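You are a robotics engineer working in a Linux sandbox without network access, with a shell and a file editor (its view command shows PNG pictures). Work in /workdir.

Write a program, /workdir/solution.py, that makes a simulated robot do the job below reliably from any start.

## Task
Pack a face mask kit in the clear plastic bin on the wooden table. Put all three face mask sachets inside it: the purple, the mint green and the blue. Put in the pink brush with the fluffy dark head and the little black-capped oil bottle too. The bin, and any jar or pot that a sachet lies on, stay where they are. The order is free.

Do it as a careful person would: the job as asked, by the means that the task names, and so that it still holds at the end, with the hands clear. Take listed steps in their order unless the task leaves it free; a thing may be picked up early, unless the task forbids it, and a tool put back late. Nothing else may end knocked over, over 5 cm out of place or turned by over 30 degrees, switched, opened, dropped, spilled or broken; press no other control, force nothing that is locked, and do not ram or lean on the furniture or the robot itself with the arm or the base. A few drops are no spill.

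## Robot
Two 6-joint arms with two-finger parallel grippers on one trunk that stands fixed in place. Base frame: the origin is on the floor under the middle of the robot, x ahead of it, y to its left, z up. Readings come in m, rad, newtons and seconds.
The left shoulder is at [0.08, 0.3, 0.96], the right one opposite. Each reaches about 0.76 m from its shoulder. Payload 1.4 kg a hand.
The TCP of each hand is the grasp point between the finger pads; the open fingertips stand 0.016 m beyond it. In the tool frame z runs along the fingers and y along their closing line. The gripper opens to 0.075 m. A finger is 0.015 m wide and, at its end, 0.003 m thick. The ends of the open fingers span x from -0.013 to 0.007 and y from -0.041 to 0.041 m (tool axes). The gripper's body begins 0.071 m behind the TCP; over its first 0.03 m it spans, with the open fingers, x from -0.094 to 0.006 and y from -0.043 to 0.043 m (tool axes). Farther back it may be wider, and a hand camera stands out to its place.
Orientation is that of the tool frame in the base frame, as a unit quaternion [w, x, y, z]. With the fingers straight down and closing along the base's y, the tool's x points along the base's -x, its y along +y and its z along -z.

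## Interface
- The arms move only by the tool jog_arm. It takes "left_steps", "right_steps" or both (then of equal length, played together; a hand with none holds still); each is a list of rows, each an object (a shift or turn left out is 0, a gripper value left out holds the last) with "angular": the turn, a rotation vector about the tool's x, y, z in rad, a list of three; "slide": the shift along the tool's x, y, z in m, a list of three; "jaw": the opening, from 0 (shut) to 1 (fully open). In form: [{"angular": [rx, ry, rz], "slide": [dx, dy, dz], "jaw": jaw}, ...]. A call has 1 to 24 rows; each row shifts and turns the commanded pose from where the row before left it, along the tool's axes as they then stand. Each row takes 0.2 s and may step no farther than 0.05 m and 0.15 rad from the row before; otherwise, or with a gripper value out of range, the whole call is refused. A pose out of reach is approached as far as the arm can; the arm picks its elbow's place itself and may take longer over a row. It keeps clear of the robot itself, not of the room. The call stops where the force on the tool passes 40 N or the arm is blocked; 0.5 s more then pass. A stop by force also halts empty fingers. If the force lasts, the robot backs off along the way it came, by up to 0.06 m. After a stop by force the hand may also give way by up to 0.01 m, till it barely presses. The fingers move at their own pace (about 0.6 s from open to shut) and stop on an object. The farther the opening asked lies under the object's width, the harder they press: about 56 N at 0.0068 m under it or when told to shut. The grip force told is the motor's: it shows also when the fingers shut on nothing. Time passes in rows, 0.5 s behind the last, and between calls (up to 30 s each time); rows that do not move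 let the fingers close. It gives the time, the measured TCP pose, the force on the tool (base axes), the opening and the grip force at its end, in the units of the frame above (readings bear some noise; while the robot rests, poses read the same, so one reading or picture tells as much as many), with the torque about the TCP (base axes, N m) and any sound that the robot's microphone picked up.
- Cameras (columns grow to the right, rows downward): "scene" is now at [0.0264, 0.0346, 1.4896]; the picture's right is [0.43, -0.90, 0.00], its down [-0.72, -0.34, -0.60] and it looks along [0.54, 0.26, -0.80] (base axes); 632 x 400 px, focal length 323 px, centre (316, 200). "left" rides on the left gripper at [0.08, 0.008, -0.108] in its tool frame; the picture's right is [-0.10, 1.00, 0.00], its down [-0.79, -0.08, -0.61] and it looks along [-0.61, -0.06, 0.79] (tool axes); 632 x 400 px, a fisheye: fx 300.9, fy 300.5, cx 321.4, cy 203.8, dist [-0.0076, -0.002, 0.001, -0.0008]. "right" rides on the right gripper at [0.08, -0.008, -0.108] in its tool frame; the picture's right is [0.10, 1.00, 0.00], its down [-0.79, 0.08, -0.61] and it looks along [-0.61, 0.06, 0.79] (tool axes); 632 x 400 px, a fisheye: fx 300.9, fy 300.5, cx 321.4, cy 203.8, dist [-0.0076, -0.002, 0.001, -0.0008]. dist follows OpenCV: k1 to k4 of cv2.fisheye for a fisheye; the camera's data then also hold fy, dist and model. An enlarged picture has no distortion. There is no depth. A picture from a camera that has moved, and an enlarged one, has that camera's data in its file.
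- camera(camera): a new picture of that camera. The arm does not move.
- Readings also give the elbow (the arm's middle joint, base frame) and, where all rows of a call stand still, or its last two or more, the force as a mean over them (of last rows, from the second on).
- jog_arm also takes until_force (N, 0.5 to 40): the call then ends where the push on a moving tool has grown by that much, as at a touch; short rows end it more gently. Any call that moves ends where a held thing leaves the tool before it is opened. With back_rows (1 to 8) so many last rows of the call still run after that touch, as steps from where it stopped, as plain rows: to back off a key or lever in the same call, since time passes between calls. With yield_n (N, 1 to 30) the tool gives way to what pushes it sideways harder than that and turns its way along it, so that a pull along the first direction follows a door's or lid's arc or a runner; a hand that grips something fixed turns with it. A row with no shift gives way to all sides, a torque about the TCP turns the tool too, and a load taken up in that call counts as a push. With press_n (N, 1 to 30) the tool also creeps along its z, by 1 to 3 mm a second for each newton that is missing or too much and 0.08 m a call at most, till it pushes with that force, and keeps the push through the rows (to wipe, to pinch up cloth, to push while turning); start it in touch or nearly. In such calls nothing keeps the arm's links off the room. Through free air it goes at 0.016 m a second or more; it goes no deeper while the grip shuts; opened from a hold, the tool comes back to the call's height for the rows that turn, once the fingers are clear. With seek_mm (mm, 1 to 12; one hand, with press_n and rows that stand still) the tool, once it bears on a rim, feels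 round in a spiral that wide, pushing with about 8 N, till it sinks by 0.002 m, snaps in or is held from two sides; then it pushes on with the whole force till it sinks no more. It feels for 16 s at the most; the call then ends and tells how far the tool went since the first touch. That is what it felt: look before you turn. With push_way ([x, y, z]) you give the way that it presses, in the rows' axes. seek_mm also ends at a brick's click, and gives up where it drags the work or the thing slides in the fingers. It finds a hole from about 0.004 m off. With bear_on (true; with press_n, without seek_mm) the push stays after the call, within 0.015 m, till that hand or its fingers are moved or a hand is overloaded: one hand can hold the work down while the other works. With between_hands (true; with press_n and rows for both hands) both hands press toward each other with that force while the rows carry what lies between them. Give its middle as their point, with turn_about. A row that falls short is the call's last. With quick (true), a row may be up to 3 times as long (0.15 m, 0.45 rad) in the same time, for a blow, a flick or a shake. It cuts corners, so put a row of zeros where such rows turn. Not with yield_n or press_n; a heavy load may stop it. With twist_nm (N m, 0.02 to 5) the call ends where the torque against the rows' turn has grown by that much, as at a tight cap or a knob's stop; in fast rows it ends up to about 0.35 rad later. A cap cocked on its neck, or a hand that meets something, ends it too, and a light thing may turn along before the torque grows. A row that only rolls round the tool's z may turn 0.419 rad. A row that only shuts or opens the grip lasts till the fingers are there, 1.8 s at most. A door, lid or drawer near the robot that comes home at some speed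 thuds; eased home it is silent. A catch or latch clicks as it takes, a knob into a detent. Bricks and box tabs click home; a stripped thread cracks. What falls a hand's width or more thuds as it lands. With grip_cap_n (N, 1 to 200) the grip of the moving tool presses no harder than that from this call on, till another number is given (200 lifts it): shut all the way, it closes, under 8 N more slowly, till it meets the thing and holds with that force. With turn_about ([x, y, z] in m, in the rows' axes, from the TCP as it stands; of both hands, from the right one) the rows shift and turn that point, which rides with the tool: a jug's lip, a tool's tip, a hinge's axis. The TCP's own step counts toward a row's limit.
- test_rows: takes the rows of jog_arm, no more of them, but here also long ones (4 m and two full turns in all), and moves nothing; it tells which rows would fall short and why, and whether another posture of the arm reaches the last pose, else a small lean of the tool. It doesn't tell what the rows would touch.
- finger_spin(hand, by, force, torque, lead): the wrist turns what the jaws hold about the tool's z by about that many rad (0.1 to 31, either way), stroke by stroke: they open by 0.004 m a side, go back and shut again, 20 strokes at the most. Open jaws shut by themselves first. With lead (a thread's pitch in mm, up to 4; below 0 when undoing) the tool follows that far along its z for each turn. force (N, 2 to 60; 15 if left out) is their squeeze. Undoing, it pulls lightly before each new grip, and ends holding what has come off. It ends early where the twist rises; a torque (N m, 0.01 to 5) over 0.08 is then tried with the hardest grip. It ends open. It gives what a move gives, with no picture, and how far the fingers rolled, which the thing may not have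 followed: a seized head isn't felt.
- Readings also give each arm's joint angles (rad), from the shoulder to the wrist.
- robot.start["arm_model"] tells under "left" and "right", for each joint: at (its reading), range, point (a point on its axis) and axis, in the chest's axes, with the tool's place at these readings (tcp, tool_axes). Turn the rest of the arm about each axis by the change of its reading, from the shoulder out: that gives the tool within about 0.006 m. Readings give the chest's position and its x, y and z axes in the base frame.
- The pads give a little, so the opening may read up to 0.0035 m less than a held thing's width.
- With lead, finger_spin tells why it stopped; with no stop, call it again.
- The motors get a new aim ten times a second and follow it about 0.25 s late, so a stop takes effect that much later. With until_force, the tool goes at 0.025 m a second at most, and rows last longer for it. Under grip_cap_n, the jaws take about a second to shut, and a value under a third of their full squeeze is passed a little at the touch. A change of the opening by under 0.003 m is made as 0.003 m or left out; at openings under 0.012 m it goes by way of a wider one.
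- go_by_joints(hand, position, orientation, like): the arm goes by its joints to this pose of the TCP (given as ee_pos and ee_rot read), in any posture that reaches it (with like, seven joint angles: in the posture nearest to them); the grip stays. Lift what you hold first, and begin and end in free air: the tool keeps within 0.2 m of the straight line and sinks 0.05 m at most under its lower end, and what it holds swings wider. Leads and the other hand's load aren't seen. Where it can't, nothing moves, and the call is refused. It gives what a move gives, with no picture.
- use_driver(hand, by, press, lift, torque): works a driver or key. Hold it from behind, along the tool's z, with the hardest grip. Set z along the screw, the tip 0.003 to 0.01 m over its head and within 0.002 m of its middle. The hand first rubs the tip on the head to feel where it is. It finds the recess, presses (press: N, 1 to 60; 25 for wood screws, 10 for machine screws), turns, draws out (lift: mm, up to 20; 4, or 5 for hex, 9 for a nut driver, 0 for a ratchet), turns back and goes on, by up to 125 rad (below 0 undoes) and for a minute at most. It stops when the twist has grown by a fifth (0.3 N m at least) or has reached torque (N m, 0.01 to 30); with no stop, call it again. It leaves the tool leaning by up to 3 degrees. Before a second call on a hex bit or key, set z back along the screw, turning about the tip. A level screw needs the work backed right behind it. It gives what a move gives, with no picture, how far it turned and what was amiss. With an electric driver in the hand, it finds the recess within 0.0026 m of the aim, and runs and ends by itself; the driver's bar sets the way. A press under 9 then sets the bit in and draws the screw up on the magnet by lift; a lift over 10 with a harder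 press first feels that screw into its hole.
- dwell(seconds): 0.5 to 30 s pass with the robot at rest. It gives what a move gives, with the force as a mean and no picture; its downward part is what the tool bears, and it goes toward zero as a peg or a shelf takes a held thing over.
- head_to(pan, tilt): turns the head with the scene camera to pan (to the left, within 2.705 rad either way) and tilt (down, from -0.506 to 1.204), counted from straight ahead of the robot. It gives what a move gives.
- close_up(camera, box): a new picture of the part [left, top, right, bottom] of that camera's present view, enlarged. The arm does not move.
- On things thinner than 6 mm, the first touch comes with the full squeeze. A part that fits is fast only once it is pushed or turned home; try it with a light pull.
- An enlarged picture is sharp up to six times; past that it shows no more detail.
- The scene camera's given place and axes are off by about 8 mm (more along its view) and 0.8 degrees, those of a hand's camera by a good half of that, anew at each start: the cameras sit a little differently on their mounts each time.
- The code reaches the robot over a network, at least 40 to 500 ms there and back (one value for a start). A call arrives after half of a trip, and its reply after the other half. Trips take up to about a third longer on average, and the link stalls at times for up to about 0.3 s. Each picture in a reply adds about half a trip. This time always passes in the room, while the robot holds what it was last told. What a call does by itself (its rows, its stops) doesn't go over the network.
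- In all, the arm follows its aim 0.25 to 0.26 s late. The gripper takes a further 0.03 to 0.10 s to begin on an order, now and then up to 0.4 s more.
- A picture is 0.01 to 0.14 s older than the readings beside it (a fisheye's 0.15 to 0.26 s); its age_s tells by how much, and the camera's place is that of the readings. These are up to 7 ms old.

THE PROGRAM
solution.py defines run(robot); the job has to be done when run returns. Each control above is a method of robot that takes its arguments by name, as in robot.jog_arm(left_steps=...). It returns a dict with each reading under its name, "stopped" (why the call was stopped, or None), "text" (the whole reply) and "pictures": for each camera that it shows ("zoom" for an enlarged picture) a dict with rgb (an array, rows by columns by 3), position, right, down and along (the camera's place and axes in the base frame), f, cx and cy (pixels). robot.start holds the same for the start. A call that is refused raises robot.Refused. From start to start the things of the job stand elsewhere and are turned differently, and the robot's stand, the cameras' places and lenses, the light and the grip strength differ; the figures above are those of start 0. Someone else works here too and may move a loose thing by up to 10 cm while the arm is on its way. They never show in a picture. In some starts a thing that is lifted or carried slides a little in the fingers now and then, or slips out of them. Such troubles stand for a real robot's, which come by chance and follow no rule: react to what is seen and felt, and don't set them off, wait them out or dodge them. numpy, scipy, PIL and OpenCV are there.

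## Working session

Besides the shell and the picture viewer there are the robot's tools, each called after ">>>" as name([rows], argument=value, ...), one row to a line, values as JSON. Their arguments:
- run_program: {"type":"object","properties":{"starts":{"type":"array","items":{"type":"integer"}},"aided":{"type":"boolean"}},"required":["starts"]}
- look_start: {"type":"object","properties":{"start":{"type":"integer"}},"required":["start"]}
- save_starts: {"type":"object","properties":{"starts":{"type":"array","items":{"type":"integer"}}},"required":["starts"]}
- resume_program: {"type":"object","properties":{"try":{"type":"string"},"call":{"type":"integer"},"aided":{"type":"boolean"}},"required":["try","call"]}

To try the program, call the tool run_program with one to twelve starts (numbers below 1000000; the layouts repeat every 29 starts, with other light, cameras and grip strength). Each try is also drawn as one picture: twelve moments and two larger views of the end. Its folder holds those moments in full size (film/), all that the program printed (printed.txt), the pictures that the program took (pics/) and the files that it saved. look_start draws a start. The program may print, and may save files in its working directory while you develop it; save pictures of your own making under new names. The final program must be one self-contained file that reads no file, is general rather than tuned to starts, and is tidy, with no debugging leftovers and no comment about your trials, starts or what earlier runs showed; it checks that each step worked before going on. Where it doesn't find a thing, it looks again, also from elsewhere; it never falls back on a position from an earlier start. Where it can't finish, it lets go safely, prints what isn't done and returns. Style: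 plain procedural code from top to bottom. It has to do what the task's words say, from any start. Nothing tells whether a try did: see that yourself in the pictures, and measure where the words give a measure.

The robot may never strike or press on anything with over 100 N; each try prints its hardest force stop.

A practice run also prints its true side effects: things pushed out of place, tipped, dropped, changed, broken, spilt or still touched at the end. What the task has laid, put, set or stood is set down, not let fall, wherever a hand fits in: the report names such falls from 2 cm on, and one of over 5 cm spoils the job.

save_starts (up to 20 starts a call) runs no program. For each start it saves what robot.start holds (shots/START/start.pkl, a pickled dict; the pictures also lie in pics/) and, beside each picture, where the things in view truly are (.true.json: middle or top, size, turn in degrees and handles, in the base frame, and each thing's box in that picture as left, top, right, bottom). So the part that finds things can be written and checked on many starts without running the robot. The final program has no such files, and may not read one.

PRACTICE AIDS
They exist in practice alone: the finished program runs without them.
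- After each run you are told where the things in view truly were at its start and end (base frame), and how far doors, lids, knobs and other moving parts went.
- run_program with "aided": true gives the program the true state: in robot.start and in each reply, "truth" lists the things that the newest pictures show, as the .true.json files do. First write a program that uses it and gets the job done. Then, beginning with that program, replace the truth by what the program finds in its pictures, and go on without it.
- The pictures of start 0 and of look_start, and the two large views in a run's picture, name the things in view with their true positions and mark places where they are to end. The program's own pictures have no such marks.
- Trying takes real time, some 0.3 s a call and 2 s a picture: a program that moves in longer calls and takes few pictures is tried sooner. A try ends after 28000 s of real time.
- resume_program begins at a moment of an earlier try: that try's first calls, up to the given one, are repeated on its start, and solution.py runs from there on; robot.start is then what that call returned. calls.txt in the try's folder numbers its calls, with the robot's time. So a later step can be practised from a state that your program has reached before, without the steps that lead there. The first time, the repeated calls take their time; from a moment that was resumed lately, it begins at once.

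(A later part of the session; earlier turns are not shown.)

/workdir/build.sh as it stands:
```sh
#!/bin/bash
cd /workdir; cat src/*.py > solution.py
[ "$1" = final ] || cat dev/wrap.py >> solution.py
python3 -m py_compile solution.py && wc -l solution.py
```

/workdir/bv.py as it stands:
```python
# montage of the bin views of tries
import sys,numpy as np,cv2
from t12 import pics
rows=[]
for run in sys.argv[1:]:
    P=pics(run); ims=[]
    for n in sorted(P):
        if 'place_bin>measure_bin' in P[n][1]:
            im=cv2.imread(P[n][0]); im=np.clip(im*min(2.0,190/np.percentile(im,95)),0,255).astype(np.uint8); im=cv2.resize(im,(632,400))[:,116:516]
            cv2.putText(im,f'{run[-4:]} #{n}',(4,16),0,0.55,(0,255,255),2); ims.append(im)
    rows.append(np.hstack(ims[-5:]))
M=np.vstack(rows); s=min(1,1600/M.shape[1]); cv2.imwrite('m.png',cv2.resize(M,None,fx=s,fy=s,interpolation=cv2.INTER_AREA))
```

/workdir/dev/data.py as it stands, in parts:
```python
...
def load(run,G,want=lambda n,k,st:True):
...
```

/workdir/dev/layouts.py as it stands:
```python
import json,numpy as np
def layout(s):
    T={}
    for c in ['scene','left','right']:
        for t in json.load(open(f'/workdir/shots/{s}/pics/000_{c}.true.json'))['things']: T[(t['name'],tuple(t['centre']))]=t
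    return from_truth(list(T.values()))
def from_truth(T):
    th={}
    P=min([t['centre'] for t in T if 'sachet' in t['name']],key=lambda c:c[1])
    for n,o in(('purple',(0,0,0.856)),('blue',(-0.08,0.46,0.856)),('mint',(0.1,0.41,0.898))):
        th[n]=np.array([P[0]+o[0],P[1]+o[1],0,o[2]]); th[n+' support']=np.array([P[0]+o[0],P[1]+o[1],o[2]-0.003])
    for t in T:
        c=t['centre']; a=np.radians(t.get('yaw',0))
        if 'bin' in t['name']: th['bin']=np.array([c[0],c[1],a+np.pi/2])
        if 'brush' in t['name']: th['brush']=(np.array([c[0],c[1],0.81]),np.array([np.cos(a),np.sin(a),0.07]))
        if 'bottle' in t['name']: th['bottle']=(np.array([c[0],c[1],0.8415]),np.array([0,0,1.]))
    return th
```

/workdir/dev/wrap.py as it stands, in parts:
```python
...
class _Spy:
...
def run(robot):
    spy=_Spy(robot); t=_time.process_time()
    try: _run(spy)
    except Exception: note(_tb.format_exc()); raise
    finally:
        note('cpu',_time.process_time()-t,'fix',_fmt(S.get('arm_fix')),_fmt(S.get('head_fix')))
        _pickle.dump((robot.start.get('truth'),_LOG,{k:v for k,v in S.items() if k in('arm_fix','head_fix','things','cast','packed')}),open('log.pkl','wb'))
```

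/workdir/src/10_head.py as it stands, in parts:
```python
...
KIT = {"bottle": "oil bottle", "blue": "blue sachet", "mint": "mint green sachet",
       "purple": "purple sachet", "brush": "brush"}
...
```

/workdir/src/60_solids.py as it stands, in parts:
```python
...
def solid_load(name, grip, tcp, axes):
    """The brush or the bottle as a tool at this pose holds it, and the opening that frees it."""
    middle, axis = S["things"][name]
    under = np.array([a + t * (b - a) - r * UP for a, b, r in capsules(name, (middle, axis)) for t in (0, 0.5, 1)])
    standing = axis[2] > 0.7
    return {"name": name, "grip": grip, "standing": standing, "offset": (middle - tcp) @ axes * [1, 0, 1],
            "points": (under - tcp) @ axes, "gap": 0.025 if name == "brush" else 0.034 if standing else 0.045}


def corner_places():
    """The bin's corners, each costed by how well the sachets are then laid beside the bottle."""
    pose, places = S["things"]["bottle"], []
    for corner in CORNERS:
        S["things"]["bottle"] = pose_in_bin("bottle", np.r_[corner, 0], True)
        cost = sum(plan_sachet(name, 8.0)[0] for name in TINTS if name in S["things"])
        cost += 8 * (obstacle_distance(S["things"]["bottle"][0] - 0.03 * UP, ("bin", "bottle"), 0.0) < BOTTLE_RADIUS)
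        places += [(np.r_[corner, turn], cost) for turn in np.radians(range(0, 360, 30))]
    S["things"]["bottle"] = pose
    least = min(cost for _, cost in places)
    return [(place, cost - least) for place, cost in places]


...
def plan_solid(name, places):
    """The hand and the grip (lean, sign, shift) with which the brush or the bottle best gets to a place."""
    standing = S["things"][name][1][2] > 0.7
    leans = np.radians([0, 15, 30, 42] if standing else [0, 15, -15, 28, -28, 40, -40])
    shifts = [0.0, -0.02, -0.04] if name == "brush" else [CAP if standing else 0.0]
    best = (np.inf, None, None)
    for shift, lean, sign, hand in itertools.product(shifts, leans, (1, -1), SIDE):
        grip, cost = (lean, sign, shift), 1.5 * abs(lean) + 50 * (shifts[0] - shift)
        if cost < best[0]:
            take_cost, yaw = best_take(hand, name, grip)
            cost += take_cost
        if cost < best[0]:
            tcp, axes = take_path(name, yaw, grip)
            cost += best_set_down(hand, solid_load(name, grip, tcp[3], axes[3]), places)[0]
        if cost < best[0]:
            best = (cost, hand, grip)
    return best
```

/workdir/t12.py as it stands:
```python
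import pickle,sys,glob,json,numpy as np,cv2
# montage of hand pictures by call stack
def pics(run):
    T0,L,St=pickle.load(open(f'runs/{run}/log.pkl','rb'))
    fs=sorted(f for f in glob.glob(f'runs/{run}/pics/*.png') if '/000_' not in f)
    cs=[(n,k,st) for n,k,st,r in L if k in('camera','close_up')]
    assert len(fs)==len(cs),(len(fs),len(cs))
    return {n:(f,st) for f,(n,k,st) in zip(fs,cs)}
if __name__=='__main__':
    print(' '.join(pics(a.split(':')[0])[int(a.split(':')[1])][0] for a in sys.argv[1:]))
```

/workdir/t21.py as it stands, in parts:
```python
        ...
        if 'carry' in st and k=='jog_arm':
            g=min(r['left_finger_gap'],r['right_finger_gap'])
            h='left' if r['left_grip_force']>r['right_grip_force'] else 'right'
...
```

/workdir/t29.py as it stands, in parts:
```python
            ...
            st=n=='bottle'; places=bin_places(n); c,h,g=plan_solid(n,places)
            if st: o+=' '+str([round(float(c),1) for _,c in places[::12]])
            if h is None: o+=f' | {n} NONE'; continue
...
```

```bash
cd /workdir && python3 - <<'E'
import pickle,glob
for f in sorted(glob.glob('runs/024_*/log.pkl')):
    T0,L,St=pickle.load(open(f,'rb'))
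    print([round(1000*min(r['left_finger_gap'],r['right_finger_gap']),1) for n,k,st,r in L if 'creep' in st and k=='jog_arm'][:2])
def sub(path, old, new, count=1):
    s=open(path).read()
    assert old in s, (path, old[:60])
    open(path,'w').write(s.replace(old,new,count))
O='src/60_solids.py'
sub(O,'''        places += [(np.r_[corner, turn], cost) for turn in np.radians(range(0, 360, 30))]
''','''        places += [(np.r_[corner - inset * np.sign(corner), turn], cost + 400 * inset)
                   for inset in (0.0, 0.004) for turn in np.radians(range(0, 360, 15))]
''')
sub(O,'[0, 15, 30, 42] if','[0, 15, 30, 42, 55] if')
sub(O,'0.034 if standing','0.029 if standing')
E
sed -i 's/places\[::12\]/places[::48]/' t29.py
export OMP_NUM_THREADS=1 OPENBLAS_NUM_THREADS=1
(timeout 400 python3 t29.py 1 14 6 7 > o1.txt 2>&1 &) ; timeout 400 python3 t29.py 27 8 9 10 > o2.txt 2>&1; sleep 5; cat o1.txt o2.txt
```

```text
[22.9, 22.9]
[22.6, 22.6]
[22.5, 22.5]
[23.2, 23.2]
 1 | l 1.7/0.6 near f1 h44 [2.0, 0.2, 2.4, 0.0] | l 3.3/1.9 lean55 sh0.033 uv -77,-43 255 | l 1.1/0.5 far f1 h56 | l 1.4/0.0 near f1 h44 | l 2.0/1.7 lean-15 sh0.0 uv 0,-15 160 133s
14 | l 1.5/0.6 near f1 h44 [0.0, 1.4, 0.5, 2.5] | l 3.3/1.9 lean55 sh0.033 uv 77,43 75 | l 0.6/0.1 near f1 h44 | l 0.6/0.1 near f1 h44 | l 2.0/1.6 lean-15 sh0.0 uv 0,15 340 69s
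 6 | l 1.2/0.7 near f1 h44 [1.9, 1.1, 0.0, 0.6] | r 2.2/1.4 lean30 sh0.033 uv -77,43 0 | l 0.1/0.1 near f1 h44 | r 0.5/0.3 near f1 h44 | l 1.1/0.7 lean15 sh0.0 uv 0,0 30 21s
 7 | l 1.9/0.5 near f1 h44 [0.9, 0.8, 0.0, 0.1] | l 1.8/1.4 lean15 sh0.033 uv -77,43 330 | l 0.1/0.1 near f1 h44 | l 0.5/0.3 near f1 h44 | l 0.2/0.2 lean0 sh0.0 uv 0,0 210 31s
 8 | l 0.9/0.5 near f1 h44 [0.0, 0.0, 0.8, 0.9] | l 2.1/1.3 lean30 sh0.033 uv 77,43 210 | l 0.4/0.4 near f1 h44 | l 0.4/0.4 near f1 h44 | l 0.9/0.2 lean-28 sh0.0 uv 0,0 330 43s
 9 | l 0.8/0.5 near f1 h44 [0.6, 1.3, 0.0, 0.3] | l 2.2/1.4 lean30 sh0.033 uv -77,43 0 | l 0.4/0.3 near f1 h44 | l 0.4/0.4 near f1 h44 | l 0.9/0.2 lean28 sh0.0 uv 0,0 30 45s
27 | l 1.6/0.6 near f1 h44 [0.0, 2.3, 0.8, 5.9] | l 2.9/1.8 lean42 sh0.033 uv 77,43 90 | l 0.6/0.1 near f1 h44 | l 0.6/0.0 near f1 h44 | l 2.0/1.3 lean-28 sh0.0 uv 0,15 340 98s
 8 | l 0.9/0.5 near f1 h44 [0.0, 0.0, 0.8, 0.9] | l 1.7/0.9 lean30 sh0.033 uv 77,-43 165 | l 0.4/0.4 near f1 h44 | l 0.4/0.4 near f1 h44 | l 0.9/0.2 lean-28 sh0.0 uv 0,0 30 30s
 9 | l 0.8/0.5 near f1 h44 [0.6, 1.3, 0.0, 0.3] | l 1.7/0.9 lean30 sh0.033 uv -77,43 345 | l 0.4/0.3 near f1 h44 | l 0.4/0.4 near f1 h44 | l 0.9/0.2 lean28 sh0.0 uv 0,0 30 38s
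10 | l 1.1/0.5 near f1 h44 [0.3, 0.0, 1.0, 1.9] | r 1.7/0.9 lean30 sh0.033 uv 77,-43 165 | l 0.2/0.1 near f1 h44 | r 0.6/0.4 near f1 h44 | l 1.1/0.7 lean-15 sh0.0 uv 0,0 30 35s
```

```bash
cd /workdir && sed -i 's/0.029 if standing/0.031 if standing/' src/60_solids.py && python3 - <<'E'
s=open('dev/wrap.py').read()
s=s.replace('''    spy=_Spy(robot); t=_time.process_time()
''','''    spy=_Spy(robot); t=_time.process_time()
    if VARIANTS:
        v=VARIANTS[int(abs(robot.start["pictures"]["scene"]["position"][2])*1e4)%len(VARIANTS)]; old=dict(KIT); KIT.clear(); KIT.update({k:old[k] for k in v}); print('order',v)
''').replace('_LOG=[]','_LOG=[]\nVARIANTS=[("blue","bottle","mint","purple","brush"),("bottle","blue","mint","purple","brush")]')
open('dev/wrap.py','w').write(s)
E
python3 - <<'E'
import pickle
for s in range(0,29):
    st=pickle.load(open(f'/workdir/shots/{s}/start.pkl','rb')); print(int(abs(st["pictures"]["scene"]["position"][2])*1e4)%2,end=' ')
E
./build.sh
```

```text
0 0 1 0 0 1 0 1 0 0 1 0 0 0 1 0 0 0 0 1 1 1 0 1 0 1 0 0 1 1533 solution.py
```

>>> run_program(starts=[8990,8991,8994,8997,9000,9002,9003,9004,9009,9013,9015,9017])

```text
start 8990: the program ran to its end; ended at 397 s after 192 calls; force stops 0; side effects: none; picture: runs/025_start8990/film.png
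truly, at the start (base frame, m): face mask sachet middle [0.61, -0.019, 0.855], turned -90.0 degrees; clear organiser bin middle [0.47, 0.169, 0.837], turned -68.0 degrees; face mask sachet middle [0.71, 0.391, 0.897], turned -90.0 degrees; face mask sachet middle [0.53, 0.441, 0.855], turned -90.0 degrees; makeup brush middle [0.394, 0.561, 0.816], turned 80.0 degrees; oil dropper bottle middle [0.42, 0.011, 0.84], turned -90.0 degrees; face cream jar middle [0.53, 0.441, 0.825], turned -90.0 degrees; lid middle [0.42, 0.011, 0.874], turned -90.0 degrees; cotton bud pot middle [0.71, 0.391, 0.847], turned -90.0 degrees; clay mask jar middle [0.61, -0.019, 0.825], turned -90.0 degrees
truly, at the end (base frame, m): face mask sachet middle [0.479, 0.17, 0.819]; clear organiser bin middle [0.467, 0.168, 0.837], turned -68.0 degrees; face mask sachet middle [0.479, 0.17, 0.818]; face mask sachet middle [0.479, 0.17, 0.818]; makeup brush middle [0.463, 0.162, 0.839], turned 35.0 degrees; oil dropper bottle middle [0.378, 0.179, 0.843], turned -79.0 degrees
truly, parts that move: dial turns from 0 (shut) to 355 (open) degrees: 0 at the start, 0 to 0 on the way, 0 at the end
order ('bottle', 'blue', 'mint', 'purple', 'brush')
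The kit is packed.

start 8991: the program ran to its end; ended at 394 s after 207 calls; force stops 0; side effects: face mask sachet was let fall 3 cm into its place; picture: runs/025_start8991/film.png
truly, at the start (base frame, m): face mask sachet middle [0.61, -0.039, 0.855], turned -90.0 degrees; clear organiser bin middle [0.627, 0.15, 0.837], turned -3.0 degrees; face mask sachet middle [0.71, 0.371, 0.897], turned -90.0 degrees; face mask sachet middle [0.53, 0.421, 0.855], turned -90.0 degrees; makeup brush middle [0.408, 0.496, 0.816], turned -60.0 degrees; oil dropper bottle middle [0.42, -0.009, 0.84], turned -90.0 degrees; face cream jar middle [0.53, 0.421, 0.825], turned -90.0 degrees; lid middle [0.42, -0.009, 0.874], turned -90.0 degrees; cotton bud pot middle [0.71, 0.371, 0.847], turned -90.0 degrees; clay mask jar middle [0.61, -0.039, 0.825], turned -90.0 degrees
truly, at the end (base frame, m): face mask sachet middle [0.628, 0.163, 0.816]; clear organiser bin middle [0.627, 0.15, 0.837], turned -3.0 degrees; face mask sachet middle [0.627, 0.164, 0.811]; face mask sachet middle [0.627, 0.14, 0.806]; makeup brush middle [0.633, 0.144, 0.833], turned 69.0 degrees; oil dropper bottle middle [0.665, 0.069, 0.847], turned -106.0 degrees
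order ('blue', 'bottle', 'mint', 'purple', 'brush')
The kit is packed.

start 8994: the program ran to its end; ended at 390 s after 200 calls; force stops 0; side effects: none; picture: runs/025_start8994/film.png
truly, at the start (base frame, m): face mask sachet middle [0.562, -0.18, 0.855], turned -90.0 degrees; clear organiser bin middle [0.538, 0.021, 0.837], turned 167.0 degrees; face mask sachet middle [0.662, 0.23, 0.897], turned -90.0 degrees; face mask sachet middle [0.482, 0.28, 0.855], turned -90.0 degrees; makeup brush middle [0.389, 0.259, 0.816], turned 77.0 degrees; oil dropper bottle middle [0.372, -0.15, 0.84], turned -90.0 degrees; lid middle [0.482, 0.28, 0.848], turned -90.0 degrees; face cream jar middle [0.482, 0.28, 0.825], turned -90.0 degrees; lid middle [0.372, -0.15, 0.874], turned -90.0 degrees; lid middle [0.562, -0.18, 0.848], turned -90.0 degrees; clay mask jar middle [0.562, -0.18, 0.825], turned -90.0 degrees; cotton bud pot middle [0.662, 0.23, 0.848], turned -90.0 degrees
truly, at the end (base frame, m): face mask sachet middle [0.489, 0.068, 0.815]; clear organiser bin middle [0.487, 0.053, 0.837], turned 173.0 degrees; face mask sachet middle [0.489, 0.068, 0.815]; face mask sachet middle [0.49, 0.067, 0.815]; makeup brush middle [0.475, 0.021, 0.836], turned -48.0 degrees; oil dropper bottle middle [0.434, -0.018, 0.843], turned -19.0 degrees; lid middle [0.559, -0.18, 0.848], turned -92.0 degrees; clay mask jar middle [0.559, -0.18, 0.825], turned -92.0 degrees
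order ('bottle', 'blue', 'mint', 'purple', 'brush')
The kit is packed.

start 8997: the program ran to its end; ended at 441 s after 223 calls; force stops 0; side effects: none; picture: runs/025_start8997/film.png
truly, at the start (base frame, m): face mask sachet middle [0.56, -0.033, 0.855], turned -90.0 degrees; clear organiser bin middle [0.385, 0.154, 0.837], turned -75.0 degrees; face mask sachet middle [0.66, 0.377, 0.897], turned -90.0 degrees; face mask sachet middle [0.48, 0.427, 0.855], turned -90.0 degrees; makeup brush middle [0.362, 0.464, 0.816], turned -85.0 degrees; oil dropper bottle middle [0.37, -0.003, 0.84], turned -90.0 degrees; cotton bud pot middle [0.66, 0.377, 0.847], turned -90.0 degrees; lid middle [0.37, -0.003, 0.874], turned -90.0 degrees; clay mask jar middle [0.56, -0.033, 0.825], turned -90.0 degrees
truly, at the end (base frame, m): face mask sachet middle [0.359, 0.147, 0.815]; clear organiser bin middle [0.386, 0.153, 0.837], turned -75.0 degrees; face mask sachet middle [0.349, 0.141, 0.815]; face mask sachet middle [0.374, 0.153, 0.829]; makeup brush middle [0.386, 0.154, 0.84], turned 151.0 degrees; oil dropper bottle middle [0.322, 0.091, 0.843], turned 26.0 degrees; lid middle [0.48, 0.427, 0.848], turned -90.0 degrees; face cream jar middle [0.48, 0.427, 0.825], turned -90.0 degrees
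order ('bottle', 'blue', 'mint', 'purple', 'brush')
The kit is packed.

start 9000: the program ran to its end; ended at 428 s after 194 calls; force stops 0; side effects: none; picture: runs/025_start9000/film.png
truly, at the start (base frame, m): face mask sachet middle [0.619, -0.18, 0.855], turned -90.0 degrees; clear organiser bin middle [0.481, 0.03, 0.837], turned 118.0 degrees; face mask sachet middle [0.719, 0.23, 0.897], turned -90.0 degrees; face mask sachet middle [0.539, 0.28, 0.855], turned -90.0 degrees; makeup brush middle [0.445, 0.348, 0.816], turned 102.0 degrees; oil dropper bottle middle [0.429, -0.15, 0.84], turned -90.0 degrees; lid middle [0.539, 0.28, 0.848], turned -90.0 degrees; lid middle [0.429, -0.15, 0.874], turned -90.0 degrees; face cream jar middle [0.539, 0.28, 0.825], turned -90.0 degrees; lid middle [0.619, -0.18, 0.848], turned -90.0 degrees; clay mask jar middle [0.619, -0.18, 0.825], turned -90.0 degrees; cotton bud pot middle [0.719, 0.23, 0.848], turned -90.0 degrees
truly, at the end (base frame, m): face mask sachet middle [0.489, 0.031, 0.816]; clear organiser bin middle [0.48, 0.028, 0.837], turned 118.0 degrees; face mask sachet middle [0.489, 0.033, 0.811]; face mask sachet middle [0.487, 0.032, 0.806]; makeup brush middle [0.486, 0.037, 0.832], turned 172.0 degrees; oil dropper bottle middle [0.428, -0.048, 0.844], turned -48.0 degrees; lid middle [0.616, -0.179, 0.848], turned -89.0 degrees; clay mask jar middle [0.616, -0.179, 0.825], turned -89.0 degrees; lid middle [0.425, -0.051, 0.879], turned -48.0 degrees
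truly, parts that move: dial turns from 0 (shut) to 355 (open) degrees: 0 at the start, 0 to 0 on the way, 0 at the end
order ('blue', 'bottle', 'mint', 'purple', 'brush')
The kit is packed.

start 9002: the program ran to its end; ended at 435 s after 203 calls; force stops 0; side effects: none; picture: runs/025_start9002/film.png
truly, at the start (base frame, m): face mask sachet middle [0.555, -0.23, 0.855], turned -90.0 degrees; clear organiser bin middle [0.503, 0.049, 0.837], turned 0.0 degrees; face mask sachet middle [0.655, 0.18, 0.897], turned -90.0 degrees; face mask sachet middle [0.475, 0.23, 0.855], turned -90.0 degrees; makeup brush middle [0.403, 0.32, 0.816], turned -5.0 degrees; oil dropper bottle middle [0.365, -0.2, 0.84], turned -90.0 degrees; lid middle [0.365, -0.2, 0.874], turned -90.0 degrees; lid middle [0.475, 0.23, 0.848], turned -90.0 degrees; face cream jar middle [0.475, 0.23, 0.825], turned -90.0 degrees; lid middle [0.555, -0.23, 0.848], turned -90.0 degrees; clay mask jar middle [0.555, -0.23, 0.825], turned -90.0 degrees; cotton bud pot middle [0.655, 0.18, 0.848], turned -90.0 degrees
truly, at the end (base frame, m): face mask sachet middle [0.502, 0.061, 0.816]; clear organiser bin middle [0.503, 0.049, 0.837], turned 0.0 degrees; face mask sachet middle [0.504, 0.061, 0.81]; face mask sachet middle [0.501, 0.04, 0.805]; makeup brush middle [0.494, 0.056, 0.829], turned -125.0 degrees; oil dropper bottle middle [0.547, -0.032, 0.847], turned -17.0 degrees; lid middle [0.556, -0.23, 0.848], turned -90.0 degrees; clay mask jar middle [0.556, -0.23, 0.825], turned -90.0 degrees
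order ('blue', 'bottle', 'mint', 'purple', 'brush')
blue sachet: the blue sachet is not seen where it was
The kit is packed.

start 9003: the program ran to its end; ended at 428 s after 199 calls; force stops 0; side effects: none; picture: runs/025_start9003/film.png
truly, at the start (base frame, m): face mask sachet middle [0.61, -0.019, 0.855], turned -90.0 degrees; clear organiser bin middle [0.599, 0.183, 0.837], turned -21.0 degrees; face mask sachet middle [0.71, 0.391, 0.897], turned -90.0 degrees; face mask sachet middle [0.53, 0.441, 0.855], turned -90.0 degrees; makeup brush middle [0.402, 0.369, 0.816], turned -50.0 degrees; oil dropper bottle middle [0.42, 0.011, 0.84], turned -90.0 degrees; face cream jar middle [0.53, 0.441, 0.825], turned -90.0 degrees; lid middle [0.42, 0.011, 0.874], turned -90.0 degrees; cotton bud pot middle [0.71, 0.391, 0.847], turned -90.0 degrees; clay mask jar middle [0.61, -0.019, 0.825], turned -90.0 degrees
truly, at the end (base frame, m): face mask sachet middle [0.603, 0.193, 0.818]; clear organiser bin middle [0.599, 0.183, 0.837], turned -21.0 degrees; face mask sachet middle [0.603, 0.193, 0.814]; face mask sachet middle [0.603, 0.193, 0.81]; makeup brush middle [0.625, 0.165, 0.838], turned 79.0 degrees; oil dropper bottle middle [0.529, 0.122, 0.844], turned -37.0 degrees; dial middle [0.0, -0.62, 0.868], turned to 0.0 degrees (shut 0.0, open 355.0); kitchen timer middle [0.0, -0.62, 0.837], turned -170.0 degrees
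truly, parts that move: dial turns from 0 (shut) to 355 (open) degrees: 0 at the start, 0 to 0 on the way, 0 at the end
order ('bottle', 'blue', 'mint', 'purple', 'brush')
The kit is packed.

start 9004: the program ran to its end; ended at 378 s after 206 calls; force stops 0; side effects: face mask sachet was let fall 4 cm into its place; picture: runs/025_start9004/film.png
truly, at the start (base frame, m): face mask sachet middle [0.61, -0.016, 0.855], turned -90.0 degrees; clear organiser bin middle [0.61, 0.202, 0.837], turned 172.0 degrees; face mask sachet middle [0.71, 0.394, 0.897], turned -90.0 degrees; face mask sachet middle [0.53, 0.444, 0.855], turned -90.0 degrees; makeup brush middle [0.36, 0.553, 0.816], turned -82.0 degrees; oil dropper bottle middle [0.42, 0.014, 0.84], turned -90.0 degrees; face cream jar middle [0.53, 0.444, 0.825], turned -90.0 degrees; lid middle [0.42, 0.014, 0.874], turned -90.0 degrees; cotton bud pot middle [0.71, 0.394, 0.847], turned -90.0 degrees; clay mask jar middle [0.61, -0.016, 0.825], turned -90.0 degrees
truly, at the end (base frame, m): face mask sachet middle [0.612, 0.204, 0.813]; clear organiser bin middle [0.61, 0.203, 0.837], turned 172.0 degrees; face mask sachet middle [0.605, 0.18, 0.818]; face mask sachet middle [0.605, 0.179, 0.817]; makeup brush middle [0.64, 0.219, 0.825], turned 114.0 degrees; oil dropper bottle middle [0.659, 0.275, 0.843], turned -87.0 degrees
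truly, parts that move: dial turns from 0 (shut) to 355 (open) degrees: 0 at the start, 0 to 0 on the way, 0 at the end
order ('bottle', 'blue', 'mint', 'purple', 'brush')
The kit is packed.

start 9009: the program ran to its end; ended at 449 s after 265 calls; force stops 0; side effects: none; picture: runs/025_start9009/film.png
truly, at the start (base frame, m): face mask sachet middle [0.66, -0.281, 0.855], turned -90.0 degrees; clear organiser bin middle [0.576, -0.05, 0.837], turned -109.0 degrees; face mask sachet middle [0.76, 0.129, 0.897], turned -90.0 degrees; face mask sachet middle [0.58, 0.179, 0.855], turned -90.0 degrees; makeup brush middle [0.438, 0.226, 0.816], turned -175.0 degrees; oil dropper bottle middle [0.47, -0.251, 0.84], turned -90.0 degrees; lid middle [0.47, -0.251, 0.874], turned -90.0 degrees; lid middle [0.58, 0.179, 0.848], turned -90.0 degrees; face cream jar middle [0.58, 0.179, 0.825], turned -90.0 degrees; lid middle [0.66, -0.281, 0.848], turned -90.0 degrees; clay mask jar middle [0.66, -0.281, 0.825], turned -90.0 degrees; cotton bud pot middle [0.76, 0.129, 0.847], turned -90.0 degrees
truly, at the end (base frame, m): face mask sachet middle [0.617, -0.069, 0.821]; clear organiser bin middle [0.576, -0.052, 0.837], turned -109.0 degrees; face mask sachet middle [0.618, -0.069, 0.821]; face mask sachet middle [0.618, -0.069, 0.821]; makeup brush middle [0.555, -0.073, 0.836], turned 133.0 degrees; oil dropper bottle middle [0.489, -0.064, 0.843], turned -97.0 degrees; lid middle [0.66, -0.281, 0.848], turned -90.0 degrees; clay mask jar middle [0.66, -0.281, 0.825], turned -90.0 degrees
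order ('bottle', 'blue', 'mint', 'purple', 'brush')
brush: the brush is not seen where it was
The kit is packed.

start 9013: the program ran to its end; ended at 398 s after 193 calls; force stops 0; side effects: none; picture: runs/025_start9013/film.png
truly, at the start (base frame, m): face mask sachet middle [0.61, -0.07, 0.855], turned -90.0 degrees; clear organiser bin middle [0.568, 0.155, 0.837], turned -162.0 degrees; face mask sachet middle [0.71, 0.34, 0.897], turned -90.0 degrees; face mask sachet middle [0.53, 0.39, 0.855], turned -90.0 degrees; makeup brush middle [0.357, 0.408, 0.816], turned -100.0 degrees; oil dropper bottle middle [0.42, -0.04, 0.84], turned -90.0 degrees; lid middle [0.53, 0.39, 0.848], turned -90.0 degrees; face cream jar middle [0.53, 0.39, 0.825], turned -90.0 degrees; lid middle [0.42, -0.04, 0.874], turned -90.0 degrees; cotton bud pot middle [0.71, 0.34, 0.847], turned -90.0 degrees; clay mask jar middle [0.61, -0.07, 0.825], turned -90.0 degrees
truly, at the end (base frame, m): face mask sachet middle [0.564, 0.152, 0.816]; clear organiser bin middle [0.561, 0.162, 0.837], turned -163.0 degrees; face mask sachet middle [0.564, 0.152, 0.812]; face mask sachet middle [0.565, 0.152, 0.806]; makeup brush middle [0.56, 0.139, 0.83], turned 143.0 degrees; oil dropper bottle middle [0.495, 0.227, 0.844], turned -152.0 degrees
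order ('blue', 'bottle', 'mint', 'purple', 'brush')
The kit is packed.

start 9015: the program ran to its end; ended at 482 s after 202 calls; force stops 0; side effects: none; picture: runs/025_start9015/film.png
truly, at the start (base frame, m): face mask sachet middle [0.561, -0.23, 0.855], turned -90.0 degrees; clear organiser bin middle [0.554, -0.013, 0.837], turned 23.0 degrees; face mask sachet middle [0.661, 0.18, 0.897], turned -90.0 degrees; face mask sachet middle [0.481, 0.23, 0.855], turned -90.0 degrees; makeup brush middle [0.354, 0.232, 0.816], turned -85.0 degrees; oil dropper bottle middle [0.371, -0.2, 0.84], turned -90.0 degrees; lid middle [0.371, -0.2, 0.874], turned -90.0 degrees; lid middle [0.481, 0.23, 0.848], turned -90.0 degrees; face cream jar middle [0.481, 0.23, 0.825], turned -90.0 degrees; lid middle [0.561, -0.23, 0.848], turned -90.0 degrees; clay mask jar middle [0.561, -0.23, 0.825], turned -90.0 degrees; cotton bud pot middle [0.661, 0.18, 0.848], turned -90.0 degrees
truly, at the end (base frame, m): face mask sachet middle [0.558, -0.024, 0.818]; clear organiser bin middle [0.554, -0.013, 0.837], turned 23.0 degrees; face mask sachet middle [0.559, -0.023, 0.813]; face mask sachet middle [0.558, -0.023, 0.809]; makeup brush middle [0.556, -0.011, 0.838], turned -48.0 degrees; oil dropper bottle middle [0.563, 0.079, 0.844], turned -87.0 degrees; lid middle [0.557, -0.23, 0.848], turned -90.0 degrees; clay mask jar middle [0.557, -0.23, 0.825], turned -90.0 degrees
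order ('bottle', 'blue', 'mint', 'purple', 'brush')
The kit is packed.

start 9017: the program ran to its end; ended at 382 s after 207 calls; force stops 0; side effects: none; picture: runs/025_start9017/film.png
truly, at the start (base frame, m): face mask sachet middle [0.61, -0.041, 0.855], turned -90.0 degrees; clear organiser bin middle [0.589, 0.153, 0.837], turned 156.0 degrees; face mask sachet middle [0.71, 0.369, 0.897], turned -90.0 degrees; face mask sachet middle [0.53, 0.419, 0.855], turned -90.0 degrees; makeup brush middle [0.381, 0.484, 0.815], turned -155.0 degrees; oil dropper bottle middle [0.42, -0.011, 0.84], turned -90.0 degrees; face cream jar middle [0.53, 0.419, 0.825], turned -90.0 degrees; lid middle [0.42, -0.011, 0.874], turned -90.0 degrees; cotton bud pot middle [0.71, 0.369, 0.847], turned -90.0 degrees; clay mask jar middle [0.61, -0.041, 0.825], turned -90.0 degrees
truly, at the end (base frame, m): face mask sachet middle [0.594, 0.165, 0.818]; clear organiser bin middle [0.589, 0.153, 0.837], turned 156.0 degrees; face mask sachet middle [0.595, 0.165, 0.814]; face mask sachet middle [0.595, 0.166, 0.808]; makeup brush middle [0.596, 0.144, 0.836], turned -131.0 degrees; oil dropper bottle middle [0.597, 0.064, 0.843], turned -123.0 degrees
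truly, parts that move: dial turns from 0 (shut) to 355 (open) degrees: 0 at the start, 0 to 0 on the way, 0 at the end
order ('bottle', 'blue', 'mint', 'purple', 'brush')
The kit is packed.
```

```bash
cd /workdir; python3 bv.py 025_start8991 025_start9000 025_start9002 025_start9013; cp m.png m1.png; python3 bv.py 025_start8990 025_start8994 025_start8997 025_start9004 025_start9009; cp m.png m2.png
```

```text
(no output)
```

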